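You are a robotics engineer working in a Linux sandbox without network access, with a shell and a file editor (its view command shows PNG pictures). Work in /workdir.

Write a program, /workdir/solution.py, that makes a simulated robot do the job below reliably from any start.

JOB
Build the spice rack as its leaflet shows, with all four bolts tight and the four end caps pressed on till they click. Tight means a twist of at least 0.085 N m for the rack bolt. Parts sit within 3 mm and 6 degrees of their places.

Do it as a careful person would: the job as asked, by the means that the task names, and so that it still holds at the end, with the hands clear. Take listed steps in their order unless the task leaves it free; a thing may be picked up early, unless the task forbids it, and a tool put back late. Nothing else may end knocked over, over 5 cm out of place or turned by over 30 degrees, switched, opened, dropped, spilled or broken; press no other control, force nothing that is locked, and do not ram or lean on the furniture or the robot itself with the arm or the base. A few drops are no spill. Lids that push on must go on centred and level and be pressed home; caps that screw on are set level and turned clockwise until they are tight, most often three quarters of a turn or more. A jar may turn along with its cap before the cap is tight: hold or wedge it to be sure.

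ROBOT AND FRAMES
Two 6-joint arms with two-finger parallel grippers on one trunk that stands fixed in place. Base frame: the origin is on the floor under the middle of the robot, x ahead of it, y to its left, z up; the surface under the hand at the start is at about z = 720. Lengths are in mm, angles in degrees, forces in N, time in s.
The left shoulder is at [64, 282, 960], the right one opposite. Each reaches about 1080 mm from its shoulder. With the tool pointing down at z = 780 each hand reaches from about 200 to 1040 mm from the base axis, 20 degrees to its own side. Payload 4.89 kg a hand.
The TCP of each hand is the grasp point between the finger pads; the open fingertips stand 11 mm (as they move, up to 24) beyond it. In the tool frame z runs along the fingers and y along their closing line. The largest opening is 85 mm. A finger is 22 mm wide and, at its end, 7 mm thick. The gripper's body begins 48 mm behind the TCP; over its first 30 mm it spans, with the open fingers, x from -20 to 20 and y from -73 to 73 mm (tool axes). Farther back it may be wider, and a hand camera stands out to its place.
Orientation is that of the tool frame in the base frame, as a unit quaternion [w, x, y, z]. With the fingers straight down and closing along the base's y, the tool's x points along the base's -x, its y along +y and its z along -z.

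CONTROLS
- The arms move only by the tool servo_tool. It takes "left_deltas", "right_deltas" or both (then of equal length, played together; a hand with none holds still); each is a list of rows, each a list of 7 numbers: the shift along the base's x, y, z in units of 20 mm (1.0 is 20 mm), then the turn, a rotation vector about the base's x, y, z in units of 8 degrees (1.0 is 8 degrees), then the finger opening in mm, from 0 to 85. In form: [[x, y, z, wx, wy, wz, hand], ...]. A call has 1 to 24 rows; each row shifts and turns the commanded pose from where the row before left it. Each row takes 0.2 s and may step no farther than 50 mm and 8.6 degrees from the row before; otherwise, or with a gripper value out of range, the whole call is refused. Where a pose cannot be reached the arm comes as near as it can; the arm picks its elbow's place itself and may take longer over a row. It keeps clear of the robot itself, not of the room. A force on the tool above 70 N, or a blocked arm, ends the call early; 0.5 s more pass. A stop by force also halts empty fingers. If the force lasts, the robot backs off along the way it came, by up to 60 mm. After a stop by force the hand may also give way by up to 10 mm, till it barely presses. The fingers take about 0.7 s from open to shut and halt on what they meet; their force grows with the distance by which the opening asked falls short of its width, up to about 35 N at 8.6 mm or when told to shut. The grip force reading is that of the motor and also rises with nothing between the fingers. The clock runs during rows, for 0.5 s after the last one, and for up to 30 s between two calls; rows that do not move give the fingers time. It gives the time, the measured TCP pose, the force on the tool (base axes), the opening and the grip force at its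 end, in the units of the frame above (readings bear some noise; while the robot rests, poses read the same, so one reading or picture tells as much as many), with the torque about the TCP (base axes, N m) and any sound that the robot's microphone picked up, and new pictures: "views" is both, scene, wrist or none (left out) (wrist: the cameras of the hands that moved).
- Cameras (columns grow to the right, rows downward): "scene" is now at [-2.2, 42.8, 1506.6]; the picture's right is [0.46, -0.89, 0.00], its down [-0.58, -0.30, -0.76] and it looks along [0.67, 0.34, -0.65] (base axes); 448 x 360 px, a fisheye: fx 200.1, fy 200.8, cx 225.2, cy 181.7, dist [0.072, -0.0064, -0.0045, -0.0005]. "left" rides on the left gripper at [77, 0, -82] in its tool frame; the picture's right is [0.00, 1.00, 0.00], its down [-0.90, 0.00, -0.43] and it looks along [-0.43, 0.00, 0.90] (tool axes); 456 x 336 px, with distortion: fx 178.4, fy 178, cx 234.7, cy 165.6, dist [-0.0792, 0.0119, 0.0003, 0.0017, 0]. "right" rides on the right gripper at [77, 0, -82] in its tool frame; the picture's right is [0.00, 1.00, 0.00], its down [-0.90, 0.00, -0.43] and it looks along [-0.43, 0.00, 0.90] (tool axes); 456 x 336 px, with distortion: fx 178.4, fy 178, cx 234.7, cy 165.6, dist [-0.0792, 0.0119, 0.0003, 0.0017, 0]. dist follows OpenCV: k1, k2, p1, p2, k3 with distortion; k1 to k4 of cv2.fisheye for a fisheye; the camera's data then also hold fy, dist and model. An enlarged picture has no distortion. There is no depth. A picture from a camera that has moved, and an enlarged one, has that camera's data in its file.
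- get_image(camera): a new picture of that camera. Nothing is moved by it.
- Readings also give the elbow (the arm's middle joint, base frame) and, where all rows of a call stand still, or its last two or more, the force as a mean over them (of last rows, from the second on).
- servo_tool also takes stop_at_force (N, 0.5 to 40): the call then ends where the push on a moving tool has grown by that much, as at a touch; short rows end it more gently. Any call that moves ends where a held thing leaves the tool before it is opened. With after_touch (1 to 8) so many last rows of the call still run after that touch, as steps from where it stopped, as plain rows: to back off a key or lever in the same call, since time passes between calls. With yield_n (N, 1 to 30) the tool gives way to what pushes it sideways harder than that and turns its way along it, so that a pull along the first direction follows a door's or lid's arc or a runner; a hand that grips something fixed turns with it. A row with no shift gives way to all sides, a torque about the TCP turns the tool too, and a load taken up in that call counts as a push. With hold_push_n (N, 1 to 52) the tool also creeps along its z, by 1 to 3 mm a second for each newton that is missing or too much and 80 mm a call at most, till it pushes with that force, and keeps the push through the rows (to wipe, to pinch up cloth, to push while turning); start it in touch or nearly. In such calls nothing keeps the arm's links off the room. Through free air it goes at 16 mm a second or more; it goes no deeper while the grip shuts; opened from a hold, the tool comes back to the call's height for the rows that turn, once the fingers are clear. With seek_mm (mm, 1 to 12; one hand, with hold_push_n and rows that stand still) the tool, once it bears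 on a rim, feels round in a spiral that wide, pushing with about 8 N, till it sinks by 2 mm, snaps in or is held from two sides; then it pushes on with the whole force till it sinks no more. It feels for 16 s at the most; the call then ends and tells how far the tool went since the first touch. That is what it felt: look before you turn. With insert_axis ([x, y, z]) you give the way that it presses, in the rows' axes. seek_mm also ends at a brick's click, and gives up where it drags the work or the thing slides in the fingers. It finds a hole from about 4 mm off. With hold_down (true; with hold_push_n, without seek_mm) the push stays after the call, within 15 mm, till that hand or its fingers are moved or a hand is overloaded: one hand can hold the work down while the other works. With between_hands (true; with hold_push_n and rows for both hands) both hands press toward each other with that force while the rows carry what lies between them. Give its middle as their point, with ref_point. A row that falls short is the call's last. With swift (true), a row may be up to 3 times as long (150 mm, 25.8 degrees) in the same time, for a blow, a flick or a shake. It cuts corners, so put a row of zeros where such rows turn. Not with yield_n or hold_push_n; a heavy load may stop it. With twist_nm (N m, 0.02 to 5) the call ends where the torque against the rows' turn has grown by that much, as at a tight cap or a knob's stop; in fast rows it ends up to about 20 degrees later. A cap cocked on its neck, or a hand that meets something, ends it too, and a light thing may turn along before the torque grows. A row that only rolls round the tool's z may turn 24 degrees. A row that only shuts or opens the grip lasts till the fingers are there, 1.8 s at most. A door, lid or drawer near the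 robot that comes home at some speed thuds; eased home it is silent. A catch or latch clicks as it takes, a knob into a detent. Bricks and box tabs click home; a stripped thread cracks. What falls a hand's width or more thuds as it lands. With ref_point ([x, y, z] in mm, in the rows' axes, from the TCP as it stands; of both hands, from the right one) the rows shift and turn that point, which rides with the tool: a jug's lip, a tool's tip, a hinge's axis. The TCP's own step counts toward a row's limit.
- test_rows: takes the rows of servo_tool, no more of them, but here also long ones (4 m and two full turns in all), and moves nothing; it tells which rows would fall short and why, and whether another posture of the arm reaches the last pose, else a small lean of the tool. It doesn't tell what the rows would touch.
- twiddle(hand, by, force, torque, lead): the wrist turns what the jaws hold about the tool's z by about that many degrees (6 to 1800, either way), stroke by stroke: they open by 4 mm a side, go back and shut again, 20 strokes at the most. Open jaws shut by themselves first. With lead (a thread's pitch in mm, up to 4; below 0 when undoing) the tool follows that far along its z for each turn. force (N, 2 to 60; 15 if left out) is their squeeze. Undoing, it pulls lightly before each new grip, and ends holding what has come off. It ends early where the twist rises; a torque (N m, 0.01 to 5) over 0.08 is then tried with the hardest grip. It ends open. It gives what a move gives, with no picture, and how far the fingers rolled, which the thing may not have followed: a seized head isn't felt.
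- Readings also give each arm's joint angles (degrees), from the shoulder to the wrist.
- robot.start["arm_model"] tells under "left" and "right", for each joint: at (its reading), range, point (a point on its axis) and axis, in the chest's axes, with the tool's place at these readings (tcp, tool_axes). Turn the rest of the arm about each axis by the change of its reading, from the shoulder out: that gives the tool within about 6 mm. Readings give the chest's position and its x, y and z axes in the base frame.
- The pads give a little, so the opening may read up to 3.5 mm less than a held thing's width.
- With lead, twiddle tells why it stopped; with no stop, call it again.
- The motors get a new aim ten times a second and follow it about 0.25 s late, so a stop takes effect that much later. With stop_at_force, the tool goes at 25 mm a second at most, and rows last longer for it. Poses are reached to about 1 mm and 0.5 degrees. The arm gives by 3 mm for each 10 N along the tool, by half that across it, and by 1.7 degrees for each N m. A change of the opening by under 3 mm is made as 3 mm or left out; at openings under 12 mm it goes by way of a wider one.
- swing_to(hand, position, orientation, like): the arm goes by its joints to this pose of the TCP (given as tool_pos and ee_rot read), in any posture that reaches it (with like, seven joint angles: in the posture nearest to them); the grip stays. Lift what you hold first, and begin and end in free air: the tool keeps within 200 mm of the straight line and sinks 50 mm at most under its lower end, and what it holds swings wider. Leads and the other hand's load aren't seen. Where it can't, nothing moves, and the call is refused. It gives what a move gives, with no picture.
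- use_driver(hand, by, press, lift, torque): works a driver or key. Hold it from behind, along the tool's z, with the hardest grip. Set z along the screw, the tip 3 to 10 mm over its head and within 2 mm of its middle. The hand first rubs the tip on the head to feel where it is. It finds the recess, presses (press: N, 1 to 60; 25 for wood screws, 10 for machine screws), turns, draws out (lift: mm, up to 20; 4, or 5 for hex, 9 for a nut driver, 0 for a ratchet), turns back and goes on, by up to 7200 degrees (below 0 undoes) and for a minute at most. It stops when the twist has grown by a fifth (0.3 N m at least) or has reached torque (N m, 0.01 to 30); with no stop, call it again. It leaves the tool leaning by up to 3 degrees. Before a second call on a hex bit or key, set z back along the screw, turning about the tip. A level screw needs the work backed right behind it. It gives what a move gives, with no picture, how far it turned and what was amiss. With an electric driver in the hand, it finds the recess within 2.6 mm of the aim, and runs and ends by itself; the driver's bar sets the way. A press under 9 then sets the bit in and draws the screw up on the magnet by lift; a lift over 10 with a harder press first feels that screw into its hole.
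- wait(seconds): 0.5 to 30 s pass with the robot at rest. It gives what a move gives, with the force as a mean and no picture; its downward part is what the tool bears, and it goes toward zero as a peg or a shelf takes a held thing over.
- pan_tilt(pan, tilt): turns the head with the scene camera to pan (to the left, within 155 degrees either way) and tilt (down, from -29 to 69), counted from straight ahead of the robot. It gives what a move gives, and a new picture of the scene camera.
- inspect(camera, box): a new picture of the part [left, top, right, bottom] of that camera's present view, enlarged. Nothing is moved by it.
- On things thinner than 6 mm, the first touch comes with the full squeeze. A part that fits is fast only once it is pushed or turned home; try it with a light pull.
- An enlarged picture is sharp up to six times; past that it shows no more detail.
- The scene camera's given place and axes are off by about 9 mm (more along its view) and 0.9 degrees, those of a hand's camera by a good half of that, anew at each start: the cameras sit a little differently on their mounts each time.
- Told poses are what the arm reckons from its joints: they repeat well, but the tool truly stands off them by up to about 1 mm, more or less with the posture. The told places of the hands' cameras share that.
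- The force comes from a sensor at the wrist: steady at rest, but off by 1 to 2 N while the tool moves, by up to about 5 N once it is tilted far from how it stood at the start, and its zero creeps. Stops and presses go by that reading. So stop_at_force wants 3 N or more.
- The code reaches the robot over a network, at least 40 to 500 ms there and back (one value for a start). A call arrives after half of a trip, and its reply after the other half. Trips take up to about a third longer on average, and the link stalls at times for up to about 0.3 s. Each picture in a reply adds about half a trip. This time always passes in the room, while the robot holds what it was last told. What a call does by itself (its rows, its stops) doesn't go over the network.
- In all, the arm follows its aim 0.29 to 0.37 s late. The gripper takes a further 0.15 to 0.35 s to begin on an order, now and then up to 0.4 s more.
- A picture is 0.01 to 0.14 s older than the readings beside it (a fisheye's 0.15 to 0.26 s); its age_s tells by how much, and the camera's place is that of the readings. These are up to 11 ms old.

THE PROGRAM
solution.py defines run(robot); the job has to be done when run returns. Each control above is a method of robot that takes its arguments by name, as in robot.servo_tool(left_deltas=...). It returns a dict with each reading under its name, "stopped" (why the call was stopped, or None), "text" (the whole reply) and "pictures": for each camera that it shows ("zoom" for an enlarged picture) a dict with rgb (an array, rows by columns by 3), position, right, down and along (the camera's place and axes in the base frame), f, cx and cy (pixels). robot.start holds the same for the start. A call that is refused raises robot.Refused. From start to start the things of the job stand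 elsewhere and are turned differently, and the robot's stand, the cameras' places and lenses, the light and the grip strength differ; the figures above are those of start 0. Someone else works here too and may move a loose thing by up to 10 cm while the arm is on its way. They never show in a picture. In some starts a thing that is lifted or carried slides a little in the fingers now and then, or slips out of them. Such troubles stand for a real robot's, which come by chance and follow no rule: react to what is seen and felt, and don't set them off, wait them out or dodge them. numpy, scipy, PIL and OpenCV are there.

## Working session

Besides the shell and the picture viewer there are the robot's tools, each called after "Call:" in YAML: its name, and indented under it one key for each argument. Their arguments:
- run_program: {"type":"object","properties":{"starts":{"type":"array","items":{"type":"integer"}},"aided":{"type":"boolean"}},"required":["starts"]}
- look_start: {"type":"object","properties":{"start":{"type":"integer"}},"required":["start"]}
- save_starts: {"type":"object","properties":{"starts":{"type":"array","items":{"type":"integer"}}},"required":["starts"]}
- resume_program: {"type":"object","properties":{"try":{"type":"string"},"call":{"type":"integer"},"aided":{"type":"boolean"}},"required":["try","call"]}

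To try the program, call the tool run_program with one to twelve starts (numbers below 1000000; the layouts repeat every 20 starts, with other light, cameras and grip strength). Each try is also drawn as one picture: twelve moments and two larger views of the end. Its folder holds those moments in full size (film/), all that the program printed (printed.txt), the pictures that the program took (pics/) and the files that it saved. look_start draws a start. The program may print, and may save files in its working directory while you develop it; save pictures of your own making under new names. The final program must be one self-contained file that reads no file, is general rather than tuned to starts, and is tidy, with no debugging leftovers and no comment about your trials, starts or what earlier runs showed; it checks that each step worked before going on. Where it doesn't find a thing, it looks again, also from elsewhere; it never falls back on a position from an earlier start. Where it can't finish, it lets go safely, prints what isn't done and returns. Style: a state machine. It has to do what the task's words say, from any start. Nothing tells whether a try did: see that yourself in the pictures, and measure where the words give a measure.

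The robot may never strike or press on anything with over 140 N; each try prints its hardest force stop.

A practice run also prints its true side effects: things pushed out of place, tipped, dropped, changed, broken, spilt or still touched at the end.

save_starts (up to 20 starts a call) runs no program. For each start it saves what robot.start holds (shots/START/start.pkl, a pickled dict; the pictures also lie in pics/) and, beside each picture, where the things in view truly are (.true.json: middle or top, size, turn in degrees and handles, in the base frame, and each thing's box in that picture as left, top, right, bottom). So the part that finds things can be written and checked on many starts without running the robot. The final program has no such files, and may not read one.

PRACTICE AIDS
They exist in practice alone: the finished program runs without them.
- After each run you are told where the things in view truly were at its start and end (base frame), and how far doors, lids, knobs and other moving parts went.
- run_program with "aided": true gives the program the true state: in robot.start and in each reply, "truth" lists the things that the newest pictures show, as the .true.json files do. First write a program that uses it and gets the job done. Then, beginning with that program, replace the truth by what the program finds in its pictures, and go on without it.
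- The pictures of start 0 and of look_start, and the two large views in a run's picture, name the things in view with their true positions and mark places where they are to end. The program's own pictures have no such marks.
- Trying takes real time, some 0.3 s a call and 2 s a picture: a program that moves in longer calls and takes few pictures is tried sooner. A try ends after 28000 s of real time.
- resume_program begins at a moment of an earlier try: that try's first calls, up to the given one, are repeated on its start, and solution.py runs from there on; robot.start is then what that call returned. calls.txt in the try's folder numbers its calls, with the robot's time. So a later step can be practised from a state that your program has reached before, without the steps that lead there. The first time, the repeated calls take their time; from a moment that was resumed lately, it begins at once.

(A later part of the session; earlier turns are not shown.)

```bash
cd /workdir && cat src/6_job.py
```

```text
# ---------------------------------------------------------------- the work

CLEAR_HEIGHT = 228.0
APPROACH = 24.0
MOST_ATTEMPTS = 40
TORQUES = (0.14, 0.12, 0.105)
TRIES = [(0, 0, 0), (1, 0, 0), (-1, 0, 0), (0, 1, 0), (0, -1, 0), (0, 0, 1), (0, 0, -1), (2, 0, 0), (-2, 0, 0)]
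CALIBRATION_VIEWS = [(40, 0, 170, 0), (0, 30, 170, 90), (0, 0, 75, 90), (20, 80, 75, 0), (77, 0, 75, 0),
                     (20, -80, 75, 0), (0, 0, 75, -90), (0, -30, 170, -90)]


class Builder:
    """The state machine. Each state is a method that returns the next state."""

    def __init__(self, robot):
        self.robot = robot
        self.arms = [Arm(robot, "left"), Arm(robot, "right")]
        self.arm = None      # the one at work
        self.bench = None
        self.jobs = leaflet()
        self.attempts = 0    # at the present job
        self.plan = None
        self.held = None     # the part's pose in the tool's frame
        self.gap = 0.0       # by which the last part was felt to stand over its goal
        self.trail = []      # where a part was last known to be

    def run(self):
        state = self.find_kit
        while state:
            try:
                state = state()
            except (Trouble, self.robot.Refused) as trouble:
                state = self.after_trouble(trouble)

    @property
    def job(self):
        return self.jobs[0]

    @property
    def seat(self):
        return self.bench.rack @ self.job.seat

    # ------------------------------------------------------------ the arms

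    def use(self, arm):
        """Let this arm work, with the other one out of its way."""
        if self.arm not in (None, arm):
            self.park(self.arm)
        self.arm = arm

    def park(self, arm):
        arm.travel(hand_at(380, math.copysign(640, arm.links.shoulder[1]), 315), 315)

    def ready_arms(self):
        """The calibrated arms, the one at work first."""
        return sorted((arm for arm in self.arms if arm.calibrated), key=lambda arm: arm is not self.arm)

    def use_arm_for(self, point):
        self.use(max(self.ready_arms() or [self.arm], key=lambda arm: min(arm.slack(hand_at(*point)), 120)))

    def touch(self, place):
        """Feel for a top with the shut fingertips; gives its height over the place."""
        arm = self.arm
        tool = arm.leaning(place @ tips_at(0, 0, 0), place.pos, 15)
        arm.grip = 0.0
        arm.travel(tool.shifted(z=40), CLEAR_HEIGHT if apart(arm.aim.pos, tool.pos) > 10 else 0)
        arm.move(tool.shifted(z=14))
        arm.feel_down(tool.pos[2] - 12)
        return arm.pose.pos[2] - tool.pos[2] - 7 * math.sin(math.radians(tool.tilt))

    def gauge(self, place):
        """Touch a top and lift the fingers off it again."""
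        gap = self.touch(place)
        self.arm.move(self.arm.aim.shifted(z=40), step=15)
        return gap

    # ------------------------------------------------------------ seeing

    def overlook(self, centre, heading, height):
        """Bring the camera over a point, with the picture's columns along the heading or against it."""
        headings = sorted({wrap(heading), wrap(heading + 180)}, key=abs)
        for rise in range(0, 200, 25):
            for yaw in (yaw for yaw in headings if abs(yaw) < 110):
                tool = self.arm.leaning(Pose(centre, yaw=yaw) @ hand_at(60, 0, height + rise - 82), centre)
                if self.bench.has_room(self.arm, tool, self.arm.grip, 12):
                    return self.arm.travel(tool, CLEAR_HEIGHT)
        raise OutOfReach("there is no room to look")

    def measure(self, kind, outline, guess, reach, heading=0):
        """Look down on a part that is expected within reach of the guess, a long one's length across the picture."""
        corners, middle = guess(corners_of(outline)), guess(middle_of(outline))
        radius = np.linalg.norm(corners - middle, axis=1).max()
        self.overlook(middle, heading + (guess.heading + 90) * (radius > 60), 135 + 0.45 * radius)
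        turns = min(10.0, math.degrees(reach / kind.lever)) if kind.lever else 0
        return fit_outline([self.arm.look(corners, 14)], outline, guess, (reach, reach, 0, 0, 0, turns))

    def survey_rack(self):
        """Measure where the rack stands, by the marks of the present job; true if they were seen."""
        bench, spot, marks = self.bench, self.job.spot, np.array(self.job.marks, float)
        ends = [end for end in (marks[marks[:, 1] < 0], marks[marks[:, 1] > 0]) if len(end)]
        for reach in (0, 25, 110) if bench.aligned else (25, 110):
            rack = bench.rack
            if reach:
                self.overlook(rack(marks.mean(0)), rack.yaw, 200 + reach)
                view = self.arm.look(rack(marks), reach + 10)
                rack, score = search_pattern(view, spot.solids(marks), rack, reach, reach / 4)[0]
                if score < 0.35:
                    continue
            seen = []
            for end in sorted(ends, key=lambda end: apart(rack(end[0]), self.arm.pose.pos)):
                self.overlook(rack(end.mean(0)), rack.yaw, 140)
                seen.append(spot.sightings(self.arm.look(rack(end), 16), end, rack, 6))
            if all(seen) and sum(map(len, seen)) >= max(2, 0.7 * len(marks)):
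                rack, miss = fit_marks(sum(seen, []), rack)
                if miss < 0.8:
                    if not bench.aligned:
                        bench.move_board(rack)
                    bench.rack, bench.aligned = rack, True
                    return True
        return False

    def survey_leaflet(self):
        bench, guess = self.bench, self.bench.board @ LEAFLET_PLACE
        self.use_arm_for(guess.pos)
        bench.leaflet, self.arm.grip = None, 12.0
        self.overlook(guess.pos - 170 * bench.board.rot[:, 0], bench.board.yaw, 370)
        bench.leaflet = find_leaflet(self.arm.look(guess(LEAFLET_BOX), 100), guess)

    def look_again(self, part):
        """Measure a part of the stock in its holder; one that is not there is missing."""
        fit = self.measure(part.kind, part.kind.rests[0].outline, part.pose, 7)
        if fit.share > 0.6 and not self.bench.taken(part, fit.pose):
            part.pose = part.home = fit.pose
        else:
            part.state, self.trail = "missing", [part.pose.pos]

    def views_round(self, part, points, heading, height, near):
        """Pictures of these points from above and from three sides; from near, only sides with a clear sight."""
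        middle = points.mean(0)
        self.use_arm_for(middle)
        arm, arm.grip = self.arm, 85.0
        self.overlook(middle, heading, height)
        top, views = arm.aim, [arm.look(points, 25)]
        eye, sides = (top @ arm.camera).pos, np.array((60, 100) if part.kind.long and near else (100, 70))
        for angles in (sides, -sides, (0, 30, -30, 180)):
            for angle in angles:
                tool = top.turned(eye, (0, 0, 180 * (angle == 180)))
                tool = arm.leaning(tool.shifted(*Pose(yaw=top.yaw + angle)((0.6 * (middle[2] - eye[2]), 0, 0))), middle)
                clear = not near or self.bench.distance(np.linspace(middle, (tool @ arm.camera).pos, 30)[2:], part) > 3
                if clear and abs(tool.yaw) < 115 and self.bench.has_room(arm, tool, arm.grip, 12):
                    with contextlib.suppress(OutOfReach):
                        arm.travel(tool, CLEAR_HEIGHT)
                        views.append(arm.look(points, 25))
                        break
        return views

    def scan(self, part, place):
        """Look from afar for what may be the part round this place; gives poses of its centre."""
        reach, half, height = (85, 85, 220) if part.kind.small else (120, 220, 340)
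        middle = place + (0, 0, 15 if part.kind.small else 30)
        views = self.views_round(part, middle + block(half, half, 0), 0, height, False)
        return self.bench.locate(part, views, self.arm.tones, middle, reach)

    def examine(self, part, centre):
        """Find out from near by whether the part lies there, and how. True if it does."""
        kind, bench = part.kind, self.bench
        heading, height, reach = (0, 150, 14) if kind.small else (centre.heading + 90, 240, 25)
        views = self.views_round(part, centre(kind.points - kind.centre), heading, height, True)
        for centre in bench.locate(part, views, self.arm.tones, centre.pos, reach)[:1]:
            fit, rest = bench.identify(part, views, centre)
            if fit.share > (0.55 if kind.look in ("wood", "dark") else 0.74) and not bench.taken(part, fit.pose):
                bench.lay_on_ground(part, fit.pose, rest)
                return True
        return False

    def search(self, part, count):
        """Look for a part, a small one first where it was, then at so many places round its trail; true if found."""
        with contextlib.suppress(OutOfReach):
            if part.kind.small and len(self.trail) == 1 and self.examine(part, Pose(part.pose(part.kind.centre))):
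                return True
        with contextlib.suppress(OutOfReach):
            self.survey_leaflet()
        tried = []
        for place in self.bench.places_round(self.trail)[:count]:
            with contextlib.suppress(OutOfReach):
                for centre in self.scan(part, place):
                    if all(apart(centre.pos, other) > 6 for other in tried):
                        tried += [centre.pos] * part.kind.small
                        if self.examine(part, centre):
                            return True
        return False

    # ------------------------------------------------------------ states: getting ready

    def find_kit(self):
        for arm in self.arms:
            self.park(arm)
        for pan, tilt in ((0, 48), (15, 42), (-15, 42), (0, 58)):
            height, width = self.robot.pan_tilt(pan=pan, tilt=tilt)["pictures"]["scene"]["rgb"].shape[:2]
            box = [round(v) for v in (0.12 * width, 0.22 * height, 0.88 * width, 0.78 * height)]
            view = View(self.robot.inspect(camera="scene", box=box)["pictures"]["zoom"], BOARD_HEIGHT)
            pose, score = find_board(view)
            if score > 0.5:
                self.bench = Bench(pose)
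                return self.next_job
        raise Trouble("the kit is not seen")

    def calibrate(self):
        """Measure how the camera sits on the hand and how high the board is, at the rings of a side frame."""
        arm, bench, rings = self.arm, self.bench, np.array(FRAME_RINGS, float)
        frames = sorted((bench.place_of(part) for part in bench.parts if part.kind is FRAME),
                        key=lambda pose: -arm.slack(hand_at(*pose.pos)))
        guess, seen, values = frames[self.attempts // 4 % 2], [], np.zeros(10)

        def placed(v):
            return guess @ Pose(v[6:9], yaw=v[9])

        def misses(v):
            points = placed(v)(rings)
            return np.concatenate([(View(picture, arm.level, v[:6]).on_level(pixels, points[0, 2]) - points)[:, :2]
                                   for picture, pixels in seen]).ravel()

        def solve(height_weight):
            weights = np.array([0.02, 0.02, 0.02, 0.2, 0.2, 0.2, 0.003, 0.003, height_weight, 0.01])
            v = least_squares(lambda v: np.r_[misses(v), weights * v], values, loss="soft_l1", f_scale=0.3).x
            arm.mount = v[:6]
            return v

        arm.grip, arm.mount = 85.0, np.zeros(6)
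        for x, y, z, yaw in CALIBRATION_VIEWS:
            pose = placed(values)
            arm.travel(arm.leaning(pose @ hand_at(x, y, z, yaw), pose.pos), 0 if seen else CLEAR_HEIGHT)
            reach = (min(34 + 10 * self.attempts, 90), 25, 12)[min(len(seen), 2)]
            view = arm.look(pose(rings), reach + 8)
            found, _ = max((search_pattern(view, FRAME.on_rack, pose.shifted(z=dz), reach, 6)[0]
                            for dz in range(-12, 13, 4)), key=lambda result: result[1])
            pairs = RING.sightings(view, rings, found)
            if len(pairs) == 2:
                seen.append((view.picture, view.project([point for _, point in pairs])))
                values = solve(0.02)
            elif not seen:
                raise Trouble("the side frame is not seen")
        if len(seen) < len(CALIBRATION_VIEWS) - 1 or np.abs(misses(values)).max() > 1.5:
            raise Trouble("the pictures of the side frame do not agree")
        arm.grip = 10.0
        top = placed(values) @ tips_at(0, 0, 0)
        arm.move(top.shifted(z=70), top.shifted(z=14))
        if not arm.feel_down(top.pos[2] - 20):
            raise Trouble("the side frame is not felt")
        felt = arm.pose.pos[2] - tip_reach(0) - guess.pos[2]
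        arm.move(top.shifted(z=70), step=20)
        arm.level += felt
        arm.aim = arm.aim.shifted(z=-felt)
        values[8] = 0
        shift = placed(solve(100.0)).pos - guess.pos
        if not bench.aligned:
            bench.move_board(bench.board.shifted(*shift[:2]))
        arm.calibrated, self.attempts = True, 0
        return self.next_job

    def next_job(self):
        self.attempts += 1
        if not self.jobs or self.attempts > MOST_ATTEMPTS:
            return self.finish
        for arm in self.arms if self.job.kind is SHELF else self.arms[:1]:
            if not arm.calibrated:
                self.use(arm)
                return self.calibrate
        if self.job.action == "fit":
            if any(part.seat is self.job.seat for part in self.bench.parts):
                return self.check_seat
            return self.find_missing if self.bench.loose(self.job.kind, "missing") else self.choose_way
        self.use(max(self.arms, key=lambda arm: arm.slack(hand_at(*self.seat.pos))))
        self.arm.grip = self.job.kind.grasps[0].opening
        if not self.survey_rack():
            raise Trouble("the rack is not seen")
        return self.tighten if self.job.action == "tighten" else self.press

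    def job_done(self):
        self.jobs.pop(0)
        self.attempts = 0
        return self.next_job

    # ------------------------------------------------------------ states: fitting a part

    def choose_way(self):
        """Parts that have gone astray are used first, since they may be in the way."""
        bench, kind, arms = self.bench, self.job.kind, self.ready_arms()
        astray, stock = bench.loose(kind, "astray"), bench.loose(kind, "stock")
        if not astray and not stock:
            return self.find_lost

        def plans():
            for part in astray:
                if (part.rest.use != "tip" or part.shifts % 2) and len(part.failed) < 3 * (part.shifts + 1):
                    yield bench.choose_plan({part: part.pose}, self.seat, arms, kind.grasps)
                    yield bench.rescue_plan(part, self.seat, arms)
            if stock and not any(bench.in_rack(part) and part.shifts < 3 for part in astray):
                yield bench.choose_plan({part: part.pose for part in stock}, self.seat, arms, kind.grasps)

        self.plan = next(filter(None, plans()), None)
        if not self.plan:
            return self.drag
        self.use(self.plan.arm)
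        self.arm.grip = self.plan.grasp.opening
        if self.plan.rest:
            self.plan.part.shifts += self.plan.grasp.rough
            return self.pick
        if not self.survey_rack() and not astray:
            raise Trouble("the rack is not seen")
        return self.find_part

    def find_part(self):
        part = self.plan.part
        if part.state == "stock":
            self.look_again(part)
        if part.state == "missing":
            raise Trouble(f"the {part.kind.name} is not where it was")
        self.plan = self.bench.choose_plan({part: part.pose}, self.seat, [self.arm], part.kind.grasps)
        return self.pick if self.plan else self.next_job

    def pick(self):
        arm, plan, kind = self.arm, self.plan, self.job.kind
        tool = plan.start @ plan.grasp.tool
        arm.grip = plan.grasp.opening
        above = tool.shifted(*APPROACH * way_out(tool))
        arm.travel(above, CLEAR_HEIGHT)
        arm.settle(above, 0.5, kind.lever)
        blocked = arm.feel_down(tool.pos[2], 5, 3, way_out(tool)) and arm.pose.pos[2] > tool.pos[2] + 3
        if blocked or not plan.grasp.least < arm.set_grip(0) < plan.grasp.width + 2:
            plan.part.failed.append(tool)
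            plan.part.state, self.trail = "missing", [plan.start.pos]
            raise Trouble(f"the fingers did not get hold of the {kind.name}")
        error = arm.pose.inverse() @ tool
        self.held = nudge(np.r_[error.pos, turn_vector(error.rot)] * (1, 0, 1, 0, 1, 0)) @ plan.grasp.tool.inverse()
        arm.move(arm.aim.shifted(z=25), step=8)
        return self.carry

    def carry(self):
        arm, plan, kind = self.arm, self.plan, self.job.kind
        tool = plan.goal @ self.held.inverse()
        hang = max(hand.pos[2] - (hand @ self.held)(kind.points)[:, 2].min() for hand in (arm.aim, tool))
        arm.travel(tool.shifted(z=kind.entry + 25), CLEAR_HEIGHT + max(0.0, hang - tip_reach(0)))
        return self.insert

    def check_hold(self):
        """Measure how the part sits along the fingers. A short one that seems nearer the camera has slid down."""
        kind, tool = self.job.kind, self.arm.pose
        guess = tool @ self.held
        views = [self.arm.look(guess(kind.shown), 14)]
        fit = fit_outline(views, kind.in_hand, guess, (5, 0, 0, 0, 0, 0))
        shift = guess.inverse()(fit.pose.pos)[0]
        if not kind.long and shift < -0.8:
            fit = fit_outline(views, kind.in_hand, guess, (0, 0, 6, 0, 0, 0))
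        if fit.share > 0.4 and (not kind.long or abs(shift) > 2 or kind is ROD):
            self.held = tool.inverse() @ fit.pose

    def insert(self):
        """Lower the part by feel; where it stands on something, lift it and try a little aside."""
        arm, plan, kind = self.arm, self.plan, self.job.kind
        for number, (along, across, twist) in enumerate(TRIES):
            if twist and kind.small:
                continue
            if arm.read("opening") < plan.grasp.least:
                raise Slipped("the fingers are empty")
            if not plan.rest and not (number and kind.long):
                self.check_hold()
            shift = (across, along, 0) if kind is SHELF else (along, across, 0)
            offset = Pose(1.1 * np.array(shift), yaw=math.degrees(twist / max(kind.lever, 1)))
            tool = plan.goal @ offset @ self.held.inverse()
            above = tool.shifted(z=kind.entry + (10 if number else 5))
            arm.move(above)
            arm.settle(above, 0.35, kind.lever)
            self.lower_to(tool.pos[2])
            if kind is SHELF and not plan.rest and self.gap < 12:
                self.ease_in(tool.pos[2])
            if self.gap < (15 if plan.rest and plan.rest.use == "bare" else max(kind.leeway, 3 * bool(plan.rest))):
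                return self.release
            if kind is BOLT and not plan.rest and self.holds_fast():
                return self.release
            arm.move(above.shifted(z=10), step=10)
        raise Trouble(f"the {kind.name} does not go into its place")

    def lower_to(self, z):
        self.arm.feel_down(z - 10, 6)
        self.gap = self.arm.pose.pos[2] - z

    def holds_fast(self):
        """Try with a light pull whether the thread has taken the bolt."""
        arm = self.arm
        return arm.play(arm.line([arm.aim.shifted(z=9)], 1.5), stop_at_force=3) is not None

    def ease_in(self, z):
        """An end flange of the shelf may stand on a frame: lower the shelf anew, shifted along its length."""
        above = self.arm.aim.shifted(z=12)
        for along in (0, 1.2, -1.2, 2.4, -2.4, 0):
            if self.gap > 1.5:
                self.arm.move(self.arm.aim.shifted(z=8), above.shifted(*along * self.seat.rot[:, 0]), step=6)
                self.lower_to(z)

    def release(self):
        plan, part = self.plan, self.plan.part
        part.pose, part.rest = plan.goal, plan.rest or part.kind.rests[0]
        if not plan.rest:
            part.seat, part.state = self.job.seat, "stock"
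        elif apart(plan.goal.pos, part.home.pos) < 3 and plan.rest.upright:
            part.pose, part.state = part.home, "stock"
        else:
            part.state, self.trail = "missing", [plan.goal.pos]
        self.held = None
        self.arm.set_grip(min(85.0, plan.grasp.width + 5))
        self.arm.move(self.arm.aim.shifted(z=25), step=10)
        return self.next_job if plan.rest else self.check_seat

    def check_seat(self):
        """See that the part lies in its seat; if it was let go above it, feel that it has sunk in."""
        kind, seat = self.job.kind, self.seat
        part = next(part for part in self.bench.parts if part.seat is self.job.seat)
        fits = (self.measure(kind, kind.on_rack, seat, 5, heading) for heading in (0, 50))
        fit = next((fit for fit in fits if fit.share > 0.5 and apart(fit.pose.pos, seat.pos) < 3), None)
        if not fit:
            part.seat, part.state, self.trail = None, "missing", [seat.pos]
            raise Trouble(f"the {kind.name} is not seen in its seat")
        if not -2 < self.gap < 1.5:
            gap = self.gauge(Pose(fit.pose((0, 0, kind.boxes[0][-1, 2])), yaw=wrap(seat.yaw, 180)))
            if gap > 2:
                part.seat, part.state, part.pose = None, "astray", fit.pose.shifted(z=gap)
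                raise Trouble(f"the {kind.name} stands {gap:.0f} mm over its seat")
        return self.job_done

    # ------------------------------------------------------------ states: making fast

    def tighten(self):
        """Turn the bolt down with the fingers till the wrist feels the torque, and feel that its head is down."""
        arm, seat = self.arm, self.seat
        fit = self.measure(BOLT, BOLT.on_rack, seat, 3)
        head = Pose(fit.pose.pos if fit.share > 0.5 else seat.pos)
        lowest = head.pos[2] - BOLT_TRAVEL - 4.8
        if self.attempts > 1:
            head = head.shifted(z=self.gauge(head))
        tool = head @ tips_at(0, 0, -5.2)
        arm.grip = BOLT.grasps[0].opening
        arm.travel(tool.shifted(z=12), CLEAR_HEIGHT)
        arm.settle(tool.shifted(z=12))
        if arm.feel_down(tool.pos[2], 4, 2) and arm.pose.pos[2] > tool.pos[2] + 1.5:
            raise Trouble("the fingers do not get down round the bolt")
        rolled, tight = 0.0, False
        while not tight and rolled < 3600:
            reply = arm.twiddle(by=1800, lead=1.0, torque=TORQUES[min(self.attempts // 2, len(TORQUES) - 1)])
            if arm.grip < BOLT.grasps[0].least:
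                raise Trouble("the fingers came off the bolt's head")
            rolled += max(reply["fingers rolled"], 200)
            tight = "rose to the torque" in (reply["stopped"] or "")
            height = max(lowest + tip_reach(0), tool.pos[2] - rolled / 360)
            if not tight and arm.pose.pos[2] > height + 1:
                arm.feel_down(height)
        arm.move(arm.aim.shifted(z=55), step=15)
        gap = self.gauge(head.at_height(seat.pos[2])) + BOLT_TRAVEL
        if not tight or gap > 1.5:
            raise Trouble("the bolt is not tight")
        return self.job_done

    def press(self):
        """Push on the cap with the shut fingertips till it clicks, unless it is felt to be home already."""
        arm, clicks = self.arm, self.arm.clicks
        gap = self.touch(self.seat)
        if abs(gap) > 3:
            raise Trouble("the cap is not felt in its post")
        zero = arm.read("ft_force")[2]
        while arm.clicks == clicks and arm.read("ft_force")[2] - zero < 48 and arm.aim.pos[2] > arm.pose.pos[2] - 50:
            if arm.play([arm.aim.shifted(z=-2), arm.aim.shifted(z=-4), arm.aim.shifted(z=-4)]):
                break
        arm.move(arm.pose.shifted(z=25), step=10)
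        if arm.clicks == clicks and gap > -0.4 * CAP_TRAVEL:
            raise Trouble("the cap did not click")
        return self.job_done

    # ------------------------------------------------------------ states: when something went wrong

    def after_trouble(self, trouble):
        print(f"trouble with the {self.job.kind.name}: {trouble}")
        self.attempts += 1 if self.arm else 10
        if self.attempts > MOST_ATTEMPTS + 4:
            return self.finish
        if not self.arm:
            return self.find_kit
        self.arm.aim = self.arm.pose
        if self.plan and isinstance(trouble, OutOfReach):
            self.plan.part.failed.append(self.plan.start @ self.plan.grasp.tool)
        if self.held and isinstance(trouble, Slipped):
            self.lose_hold()
        if not self.held:
            return self.back_off
        if self.plan.goal is self.plan.start:
            return self.set_down
        self.plan = replace(self.plan, goal=self.plan.start, rest=self.plan.part.rest)
        return self.carry

    def lose_hold(self):
        part, place = self.plan.part, self.arm.pose @ self.held
        self.trail = [self.plan.start.pos, place.pos * (1, 1, 0)]
        if apart(place.pos, self.plan.goal.pos) < 20:
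            part.pose, part.rest = self.plan.goal, self.plan.rest or part.kind.rests[0]
            self.trail = [part.pose.pos]
        part.state, self.held = "missing", None

    def set_down(self):
        """Lower the part onto whatever is under it and let go."""
        lowest = (self.arm.aim @ self.held)(self.job.kind.points)[:, 2].min()
        try:
            self.arm.feel_down(self.arm.aim.pos[2] - lowest - 15, 5, 4)
        finally:
            self.lose_hold()
        return self.back_off

    def back_off(self):
        arm = self.arm
        arm.set_grip(min(85.0, max(arm.read("opening") + 5, 12)))
        if arm.aim.pos[2] < CLEAR_HEIGHT:
            arm.move(arm.drawn_in(arm.aim.shifted(z=40)), step=10)
        return self.next_job

    def find_missing(self):
        """Measure the neighbours that a falling part may have shoved, then search for the part itself."""
        bench, kind, trail = self.bench, self.job.kind, self.trail
        part = bench.loose(kind, "missing")[0]
        for other in bench.loose(kind, "stock"):
            if apart(other.pose.pos, part.pose.pos) < 100:
                self.use_arm_for(other.pose.pos)
                self.look_again(other)
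        self.trail = trail
        if not self.search(part, 8):
            part.state = "lost"
            raise Trouble(f"the {kind.name} is not found")
        miss = part.pose(middle_of(kind.on_rack)) - self.seat(middle_of(kind.on_rack))
        if part.rest.upright and np.linalg.norm(miss * (1, 1, 0.6)) < 2:
            part.seat, self.gap = self.job.seat, kind.leeway
        return self.next_job

    def find_lost(self):
        """Search the whole board for a part that was not found near its place."""
        part = self.bench.loose(self.job.kind, "lost")[0]
        self.trail = [part.pose.pos]
        return self.next_job if self.search(part, 30) else self.finish

    def drag(self):
        """Draw a part that the fingers cannot get round into the open, or tip it over."""
        for part in self.bench.loose(self.job.kind, "astray") or self.bench.loose(self.job.kind, "stock"):
            self.use_arm_for(part.pose.pos)
            arm, path = self.arm, self.bench.drag_path(part, self.arm)
            part.shifts += 1
            if part.state == "astray" or path:
                part.state, self.trail = "missing", [part.pose.pos]
            if not path:
                continue
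            arm.grip = 0.0
            arm.travel(path[0].shifted(z=14), CLEAR_HEIGHT)
            arm.settle(path[0].shifted(z=14))
            if not arm.feel_down(path[0].pos[2] - 8):
                raise Trouble(f"the {part.kind.name} is not felt")
            path = [tool.shifted(z=arm.aim.pos[2] - path[0].pos[2]) for tool in path[1:]]
            arm.play(path, hold_push_n=6)
            arm.aim = arm.pose
            arm.move(arm.aim.shifted(z=40), step=10)
            part.pose = part.pose.shifted(*(path[-1].pos - path[0].pos)[:2])
            return self.next_job
        self.attempts += 8
        raise Trouble(f"no {self.job.kind.name} can be taken")

    def finish(self):
        try:
            if self.arm:
                self.park(self.arm)
        except (Trouble, self.robot.Refused) as trouble:
            print(f"trouble: {trouble}")
        for job in self.jobs:
            print(f"not done: {job.action} the {job.kind.name} at {job.seat.pos[:2].round()} of the rack")
        if not self.jobs:
            print("the spice rack is built")


def run(robot):
    Builder(robot).run()
```

```bash
cd /workdir && cat src/5_bench.py
```

```text
# ---------------------------------------------------------------- the bench

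@dataclass(eq=False)
class Part:
    kind: Kind
    pose: Pose
    rest: Rest
    home: Pose             # its place in its holder
    seat: Pose = None      # in the rack, once it is fitted
    state: str = "stock"   # "stock", "astray", "missing" (to be searched for) or "lost"
    failed: list = field(default_factory=list)  # poses of the tool that did not get hold of it
    shifts: int = 0        # how often it was to be drawn or put aside

    @property
    def lying(self):
        """The part over the point on which it lies; a small one at its present slant."""
        if not self.kind.small:
            return self.rest.pose
        pose = Pose(rot=angles_turn(self.pose.angles * (1, 1, 0)))
        x, y, _ = pose(self.kind.centre)
        return pose.shifted(-x, -y, -pose(corners_of(self.kind.rests[1].outline))[:, 2].min())

    def failures(self, tool):
        """The cost that earlier failures add to taking it with the tool at this pose; none is tried a third time."""
        near = [other for other in self.failed if np.linalg.norm(other.pos - tool.pos) < 20]
        same = sum(np.sum(other.rot * tool.rot) > 2.9 for other in near)
        return 15 * (len(self.failed) + len(near) + same) if same < 2 else math.inf


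@dataclass
class Plan:
    """An arm's way with a part: the grasp, and the part's pose at the start and the goal as that grasp counts it."""
    arm: Arm
    part: Part
    grasp: Grasp
    start: Pose
    goal: Pose
    rest: Rest = None      # at the goal, if that is not the part's seat


class Bench:
    """Where the board, the rack and the parts are known to be, and the ways of moving the parts among them."""

    def __init__(self, pose):
        self.board = self.rack = pose
        self.aligned = False
        self.leaflet = None
        self.parts = [Part(kind, pose @ place, kind.rests[0], pose @ place) for kind, place in STOCK]

    def move_board(self, pose):
        for part in self.parts:
            part.pose = part.home = pose @ self.board.inverse() @ part.home
        self.board = self.rack = pose

    def place_of(self, part):
        return self.rack @ part.seat if part.seat else part.pose

    def loose(self, kind, *states):
        return [part for part in self.parts if part.kind is kind and not part.seat and part.state in states]

    def known(self, without):
        return [part for part in self.parts if part is not without and part.state in ("stock", "astray")]

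    def taken(self, part, pose):
        """Whether another part of this kind is known to lie there, or a long one along the same line."""
        middle, half = middle_of(part.kind.on_rack), part.kind.lever * part.kind.long
        ends = pose(middle + [(-half, 0, 0), (half, 0, 0)])
        for place in (self.place_of(other) for other in self.known(part) if other.kind is part.kind):
            along, across, up = Pose(place(middle), yaw=place.heading).inverse()(ends).T
            if abs(along.mean()) < half + 8 and np.abs(across).max() < 8 and abs(up.mean()) < 60:
                return True
        return False

    def in_rack(self, part):
        """Whether some of the part is over the rack's base."""
        return bool(np.all(np.abs(self.rack.inverse()(part.pose(part.kind.points))[:, :2]) < (65, 150), 1).any())

    def things(self, without):
        """Pose, boxes and look of each known thing."""
        parts = self.known(without)
        return [*((self.board, boxes, look) for look, boxes in FIXTURES.items()),
                (self.leaflet, [LEAFLET_BOX], "print") if self.leaflet else (self.board, LEAFLET_ROOM, "print"),
                *((self.place_of(part), part.kind.boxes, part.kind.look) for part in parts),
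                *((self.place_of(part), part.kind.pins, "glint") for part in parts if part.kind.pins)]

    def distances(self, points, without=None):
        """The distance of each point from the known things; below zero within them."""
        least = np.full(len(points), math.inf)
        for pose, boxes, _ in self.things(without):
            x, y, z = pose.inverse()(points).T
            for (x0, y0, z0), *_, (x1, y1, z1) in boxes:
                least = np.minimum(least, np.maximum.reduce([x0 - x, x - x1, y0 - y, y - y1, z0 - z, z - z1]))
        return least

    def distance(self, points, without=None):
        return self.distances(points, without).min()

    def places_round(self, trail):
        """Places from which the table and the fitted shelf are searched: the trail, then the nearest to it first."""
        grid = [*self.board(lattice(block((-150, 130), 455, 0), 140))]
        if any(part.kind is SHELF and part.seat for part in self.parts):
            grid += [*self.rack([(0, -65, 127), (0, 65, 127)])]
        places = []
        grid.sort(key=lambda place: min(apart(place, point) for point in trail))
        for place in [point * (1, 1, 0) for point in trail] + grid:
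            if all(np.linalg.norm(place - other) > 40 for other in places):
                places.append(place)
        return places

    def locate(self, part, views, tones, middle, reach):
        """Where within reach of the middle something new shows that may be the part: poses of its centre."""
        kind = part.kind
        scenery = [(pose(box), look) for pose, boxes, look in self.things(part) for box in boxes if look != "plain"]
        scenery.sort(key=lambda piece: (piece[1] == "glint", piece[0][:, 2].max()))
        for view in views:
            view.discount(kind.look, scenery, self.board(lattice(BOARD * (1, 1, 0), 6)), tones, middle)
        if len(views) < 2:
            return []
        if kind.small:
            size = kind.grasps[0].width
            blobs = find_blobs(views, middle, reach, size, lambda points: abs(self.distances(points, part) - 10) < 8)
            return [Pose(point) for point in itertools.islice(blobs, 3)]
        boxes = [box + 3 * np.sign(box - box.mean(0)) * (kind is ROD) for box in kind.boxes]
        ranges = [((-10, 35), (-12, 12)), ((15, 210), (-50, 50)), ((-10, 210), (-12, 12))]
        ranges += [((40, 110), (rest.pitch - 40, rest.pitch + 40)) for rest in kind.rests if rest.pitch]
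        bounds = [[*((v - reach, v + reach) for v in middle[:2]), heights, (-20, 200), pitches, (-200, 200)]
                  for heights, pitches in ranges]
        regions = fit_region(views, boxes - kind.centre, kind.core - kind.centre, bounds)
        best = max(regions, key=lambda fit: fit.score - 0.01 * self.hover(part, fit.pose), default=Fit(None))
        return [best.pose] if best.share > (0.47 if kind is ROD else 0.505) else []

    def hover(self, part, centre):
        """How far one half of a large part would be from anything that could bear it."""
        points = part.kind.points - part.kind.centre
        gaps, along = self.distances(centre(points), part), points[:, 2 if abs(centre.rot[2, 0]) > 0.8 else 0]
        return max(4.0, gaps[along < 20].min(), gaps[along > -20].min())

    def ground(self, point, without):
        """The height of the first known thing from the point down."""
        heights = np.arange(math.floor(point[2]), -16, -0.5)
        within = self.distances(np.array([(*point[:2], z) for z in heights]).reshape(-1, 3), without) <= 0
        return heights[within.argmax()] if within.any() else -15.0

    def identify(self, part, views, centre):
        """The best fit of the part to these views, with its rest.

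        A large part is fitted anew round each better fit, a small one on top of the ground if it seems to lie in it.
        """
        best = (0.0, Fit(centre @ Pose(-part.kind.centre)), None)
        for reach in (2,) if part.kind.small else (8, 4, 8, 4, 4):
            centre = best[1].pose @ Pose(part.kind.centre)
            best = max([best, *self.fits(part, views, centre, reach)], key=lambda result: result[0])
        _, fit, rest = best
        if part.kind.small and rest.use != "held":
            x, y, z = min(fit.pose(corners_of(rest.outline)), key=lambda corner: corner[2])
            above = (x, y, z + 9), fit.pose(part.kind.centre) + (0, 0, 3)
            depth = min(self.ground(point, part) for point in above) - z
            if depth > 1.5:
                raised = fit_outline(views, rest.outline, fit.pose.shifted(z=depth), (6, 6, 0, 0, 0, 15))
                fit = raised if raised.score > fit.score - 0.2 else fit
        return fit, rest

    def fits(self, part, views, centre, reach):
        """Merit, fit and rest for the likeliest ways in which the part may lie round its centre."""
        kind, starts = part.kind, []
        holes = [other.home.pos for other in self.parts if other.kind is kind]
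        sunk = kind.small and (centre.pos[2] > 120 or any(np.linalg.norm(hole - centre.pos) < 14 for hole in holes))
        for twin in kind.twins:
            pose = centre @ Pose(rot=angles_turn(twin)) @ Pose(-kind.centre)
            rest = min(reversed(kind.rests), key=lambda rest: rest.slant(pose))
            if rest.use != "held" and rest.slant(pose) < 58:
                starts.append((pose, rest, rest.outline))
            if sunk and rest.upright:
                starts.append((pose, kind.rests[0], kind.rests[1].outline[:1]))
        rough = [(fit_outline(views, outline, pose, (4.5, 4.5, 4.5, 0, 0, 0), 0.6), rest, outline)
                 for pose, rest, outline in starts]
        for start, rest, outline in sorted(rough, key=lambda result: -result[0].score)[:6 if kind.small else 3]:
            handicap = 0.15 * (rest.use in ("held", "poised"))
            if kind.small:
                level = start.pose.rolled(kind.centre, rest.roll)
                fit = fit_outline(views, outline, level, (2.5, 2.5, 2.5, 0, 0, 20))
                yield fit.score - handicap, fit, rest
            if kind.long:
                start = fit_outline(views, outline, start.pose, (30, 0, 0, 0, 0, 0), 0.6)
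            fit = fit_outline(views, outline, start.pose, reach)
            yield fit.score - handicap - 0.12, fit, rest

    def lay_on_ground(self, part, pose, rest):
        """Note that the part lies astray at about this pose; where it is that near to something, it rests on it."""
        if part.kind in (SLAT, ROD):
            pose = pose.rolled(part.kind.centre, rest.roll)
        gap = self.distance([min(pose(corners_of(rest.outline)), key=lambda corner: corner[2])], part)
        part.pose, part.rest, part.state = pose.shifted(z=-gap * (abs(gap) < 2)), rest, "astray"

    def has_room(self, arm, tool, opening, margin, without=None):
        """Whether hand and wrist can come down to this pose."""
        if self.distance(arm.wrist_joints(tool), without) < 65:
            return False
        points = tool(hand_points(round(opening)))
        return all(self.distance(points + back * way_out(tool), without) > margin for back in (0, 20, 45, 80))

    @staticmethod
    @functools.lru_cache(maxsize=50000)
    def holds(arm, kind, pose, grasp):
        """The ways to count the part's pose so that the arm reaches it with this grasp, with costs, cheapest first."""
        found = []
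        for alike in kind.alike[:1] if grasp.rough else kind.alike:
            tool = pose @ alike @ grasp.tool
            if tool.tilt > grasp.tilt or abs(tool.yaw) > 172 or abs(arm.links.roll(tool)) > 160:
                continue
            if 4 < (slack := arm.slack(tool.shifted(z=kind.entry + 25))) < 0.75 * arm.links.span:
                cost = 0.25 * tool.tilt + 0.01 * tool.tilt ** 2 + 0.01 * abs(tool.yaw - 1) + 0.3 * max(0, 25 - slack)
                found.append((cost, pose @ alike))
        return sorted(found, key=lambda hold: hold[0])

    def starts(self, arm, part, pose, grasp):
        """The holds of a part that is to be picked up at this pose, in view of earlier failures."""
        holds = self.holds(arm, part.kind, pose, grasp)
        if part.failed:
            holds = [(cost + part.failures(hold @ grasp.tool), hold) for cost, hold in holds]
        return sorted((hold for hold in holds if hold[0] < math.inf), key=lambda hold: hold[0])

    def clear_hold(self, arm, part, holds, grasp, opening):
        """The first of these holds for which the hand has room; without one, an endless cost and None."""
        clear = (hold for hold in holds if self.has_room(arm, hold[1] @ grasp.tool, opening, 0.3, part))
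        return next(clear, (math.inf, None))

    def usable(self, part, arms, grasps):
        """The first few dozen of these grasps with which an arm can take the part where it lies."""
        def works(arm, grasp):
            return self.clear_hold(arm, part, self.starts(arm, part, part.pose, grasp), grasp, grasp.opening)[1]

        grasps = sorted(grasps, key=lambda grasp: grasp.cost + part.failures(part.pose @ grasp.tool))
        return list(itertools.islice((grasp for grasp in grasps if any(works(arm, grasp) for arm in arms)), 48))

    def choose_plan(self, places, goal, arms, grasps, rest=None):
        """The least strained way to bring one part from its place to the goal without touching anything, or None.

        The first of the arms is preferred. With a rest, the goal is not the part's seat.
        """
        kind, options = next(iter(places)).kind, []
        for arm, grasp in itertools.product(arms, grasps):
            ends = self.holds(arm, kind, goal, grasp)
            for part, pose in places.items() if ends else ():
                if begins := self.starts(arm, part, pose, grasp):
                    extra = grasp.cost + 1.5 * (arm is not arms[0]) + 0.002 * apart(pose.pos, goal.pos)
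                    extra += 0.01 * apart((pose.pos + goal.pos) / 2, arm.links.shoulder)
                    options.append((begins[0][0] + ends[0][0] + extra, extra, arm, part, grasp, begins, ends))
        least, plan = math.inf, None
        for bound, extra, arm, part, grasp, begins, ends in sorted(options, key=lambda option: option[0]):
            if bound >= least:
                break
            start_cost, start = self.clear_hold(arm, part, begins, grasp, grasp.opening)
            goal_cost, end = self.clear_hold(arm, part, ends if start else [], grasp, grasp.width + 5)
            if start_cost + goal_cost + extra < least:
                least, plan = start_cost + goal_cost + extra, Plan(arm, part, grasp, start, end, rest)
        return plan

    def lay_downs(self, part, rest):
        """Poses for laying the part down in this rest: its holder, and free places, near and open ones first."""
        def remoteness(spot):
            return apart(spot, part.pose.pos) + 4 * max(0, 80 - self.distance([spot + (0, 0, 105)], part))

        ways = [Pose(yaw=self.board.yaw + angle) @ rest.pose for angle in range(0, rest.period, 45)]
        if rest.use == "held":
            yield part.home.shifted(z=part.kind.drop)
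        if rest.use == "slats":
            yield from (way.shifted(*self.rack((0, 20, 27))) for way in ways)
        spots, used = self.board(lattice(block((-150, 120), 390, 0), 30)) if rest.use == "bare" else [], []
        for spot in sorted(spots, key=remoteness):
            if all(apart(spot, other) > 55 for other in used):
                poses = (way.shifted(*spot) for way in ways)
                if poses := [pose for pose in poses if self.is_free(pose(part.kind.points) * (1, 1, 0), part)]:
                    used.append(spot)
                    yield from poses

    def is_free(self, footprint, part):
        return self.on_board(footprint) and self.distance(footprint + (0, 0, 20), part) > 19

    def on_board(self, points):
        local = self.board.inverse()(points)[:, :2]
        return bool(np.all((local > BOARD[0, :2]) & (local < BOARD[-1, :2])))

    def rescue_plan(self, part, seat, arms):
        """A way to lay the part down in an earlier rest, or else somewhere from where it can go on; or None."""
        kind, rests = part.kind, part.kind.rests
        grasps = kind.grasps + kind.rescues

        def goals(rest):
            """Places from which the upright part gets to its seat, and one that lies as now to an earlier rest."""
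            def leads_on(pose):
                if rest.upright:
                    return self.choose_plan({part: pose}, seat, arms, kind.grasps)
                onward = (self.choose_plan({part: pose}, goal, arms, grasps)
                          for earlier in rests[:rests.index(rest)] for goal in stations(earlier)[:8])
                return rest is not part.rest or any(onward)

            return list(itertools.islice(filter(leads_on, itertools.islice(self.lay_downs(part, rest), 48)), 16))

        stations = functools.cache(goals)
        usable = self.usable(part, arms, grasps)
        for rest in rests[:rests.index(part.rest) + 1] if usable else ():
            for goal in stations(rest):
                if plan := self.choose_plan({part: part.pose}, goal, arms, usable, rest):
                    return plan
        usable = self.usable(part, arms, pinches(kind, part.pose)) if kind.small else []
        rest = part.rest if part.rest.use == "bare" else rests[1]
        for goal in stations(rest) if usable else ():
            if plan := self.choose_plan({part: part.pose}, goal @ rest.pose.inverse() @ part.lying, arms, usable, rest):
                return plan
        return None

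    def drag_path(self, part, arm):
        """A path for the shut fingertips that draws the part into the open or tips it over, or None."""
        rest, lying, options = part.rest, part.lying, []
        level = part.pose @ lying.inverse()
        corners = lying(corners_of(rest.outline if part.kind.small else rest.outline[:1]))
        top = corners[corners[:, 2] > corners[:, 2].max() - (0.8 if part.kind.small else 0.3)]
        points = part.pose(part.kind.points)
        low, high = (np.maximum(points, (-math.inf, -math.inf, z))
                     for z in (points[:, 2].min() + 3, max(points[:, 2].max(), level.pos[2] + 16)))
        for heading, (length, lead) in itertools.product(range(0, 360, 45), ((14, 3.5), (28, 1.5))):
            way = Pose(yaw=heading)((1, 0, 0))
            if rest.use == "tip":
                pivot = way * (corners @ way).max()
                edge = Pose(top.mean(0) + way * ((top - top.mean(0)) @ way).max())
                path = [edge.turned(pivot, np.cross((0, 0, angle), way)).pos + lead * way for angle in range(0, 61, 5)]
                if np.linalg.norm(pivot) > 12:
                    continue
            else:
                path = np.linspace(top.mean(0), top.mean(0) + length * way, length // 2 + 1)
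            shift = level.rot @ way * length
            free = all(self.distance(low + shift * share, part) > -1.5 for share in (0.3, 0.6, 1))
            if free and (tools := self.stroke(arm, part, level(path), level.heading + heading)):
                room = min(self.distance(high + shift, part), 14) + 20 * self.on_board([high.mean(0) + 2 * shift])
                options.append((room - 0.05 * length, tools))
        options.sort(key=lambda option: -option[0])
        return options[part.shifts % len(options)][1] if options else None

    def stroke(self, arm, part, path, heading):
        """Poses of the tool with room for the hand that lead the shut fingertips along the path, or None."""
        along = wrap(heading + 90, 180)
        for yaw in (yaw for yaw in (along, along + 90, along - 90) if abs(yaw) < 115):
            tool = arm.leaning(Pose(path[0], yaw=yaw) @ tips_at(0, 0, 0), path[0], 10)
            tools = [tool.shifted(*point - path[0]) for point in path]
            if all(self.has_room(arm, end.shifted(z=5), 0, 1, part) for end in (tools[0], tools[-1])):
                return tools
        return None
```

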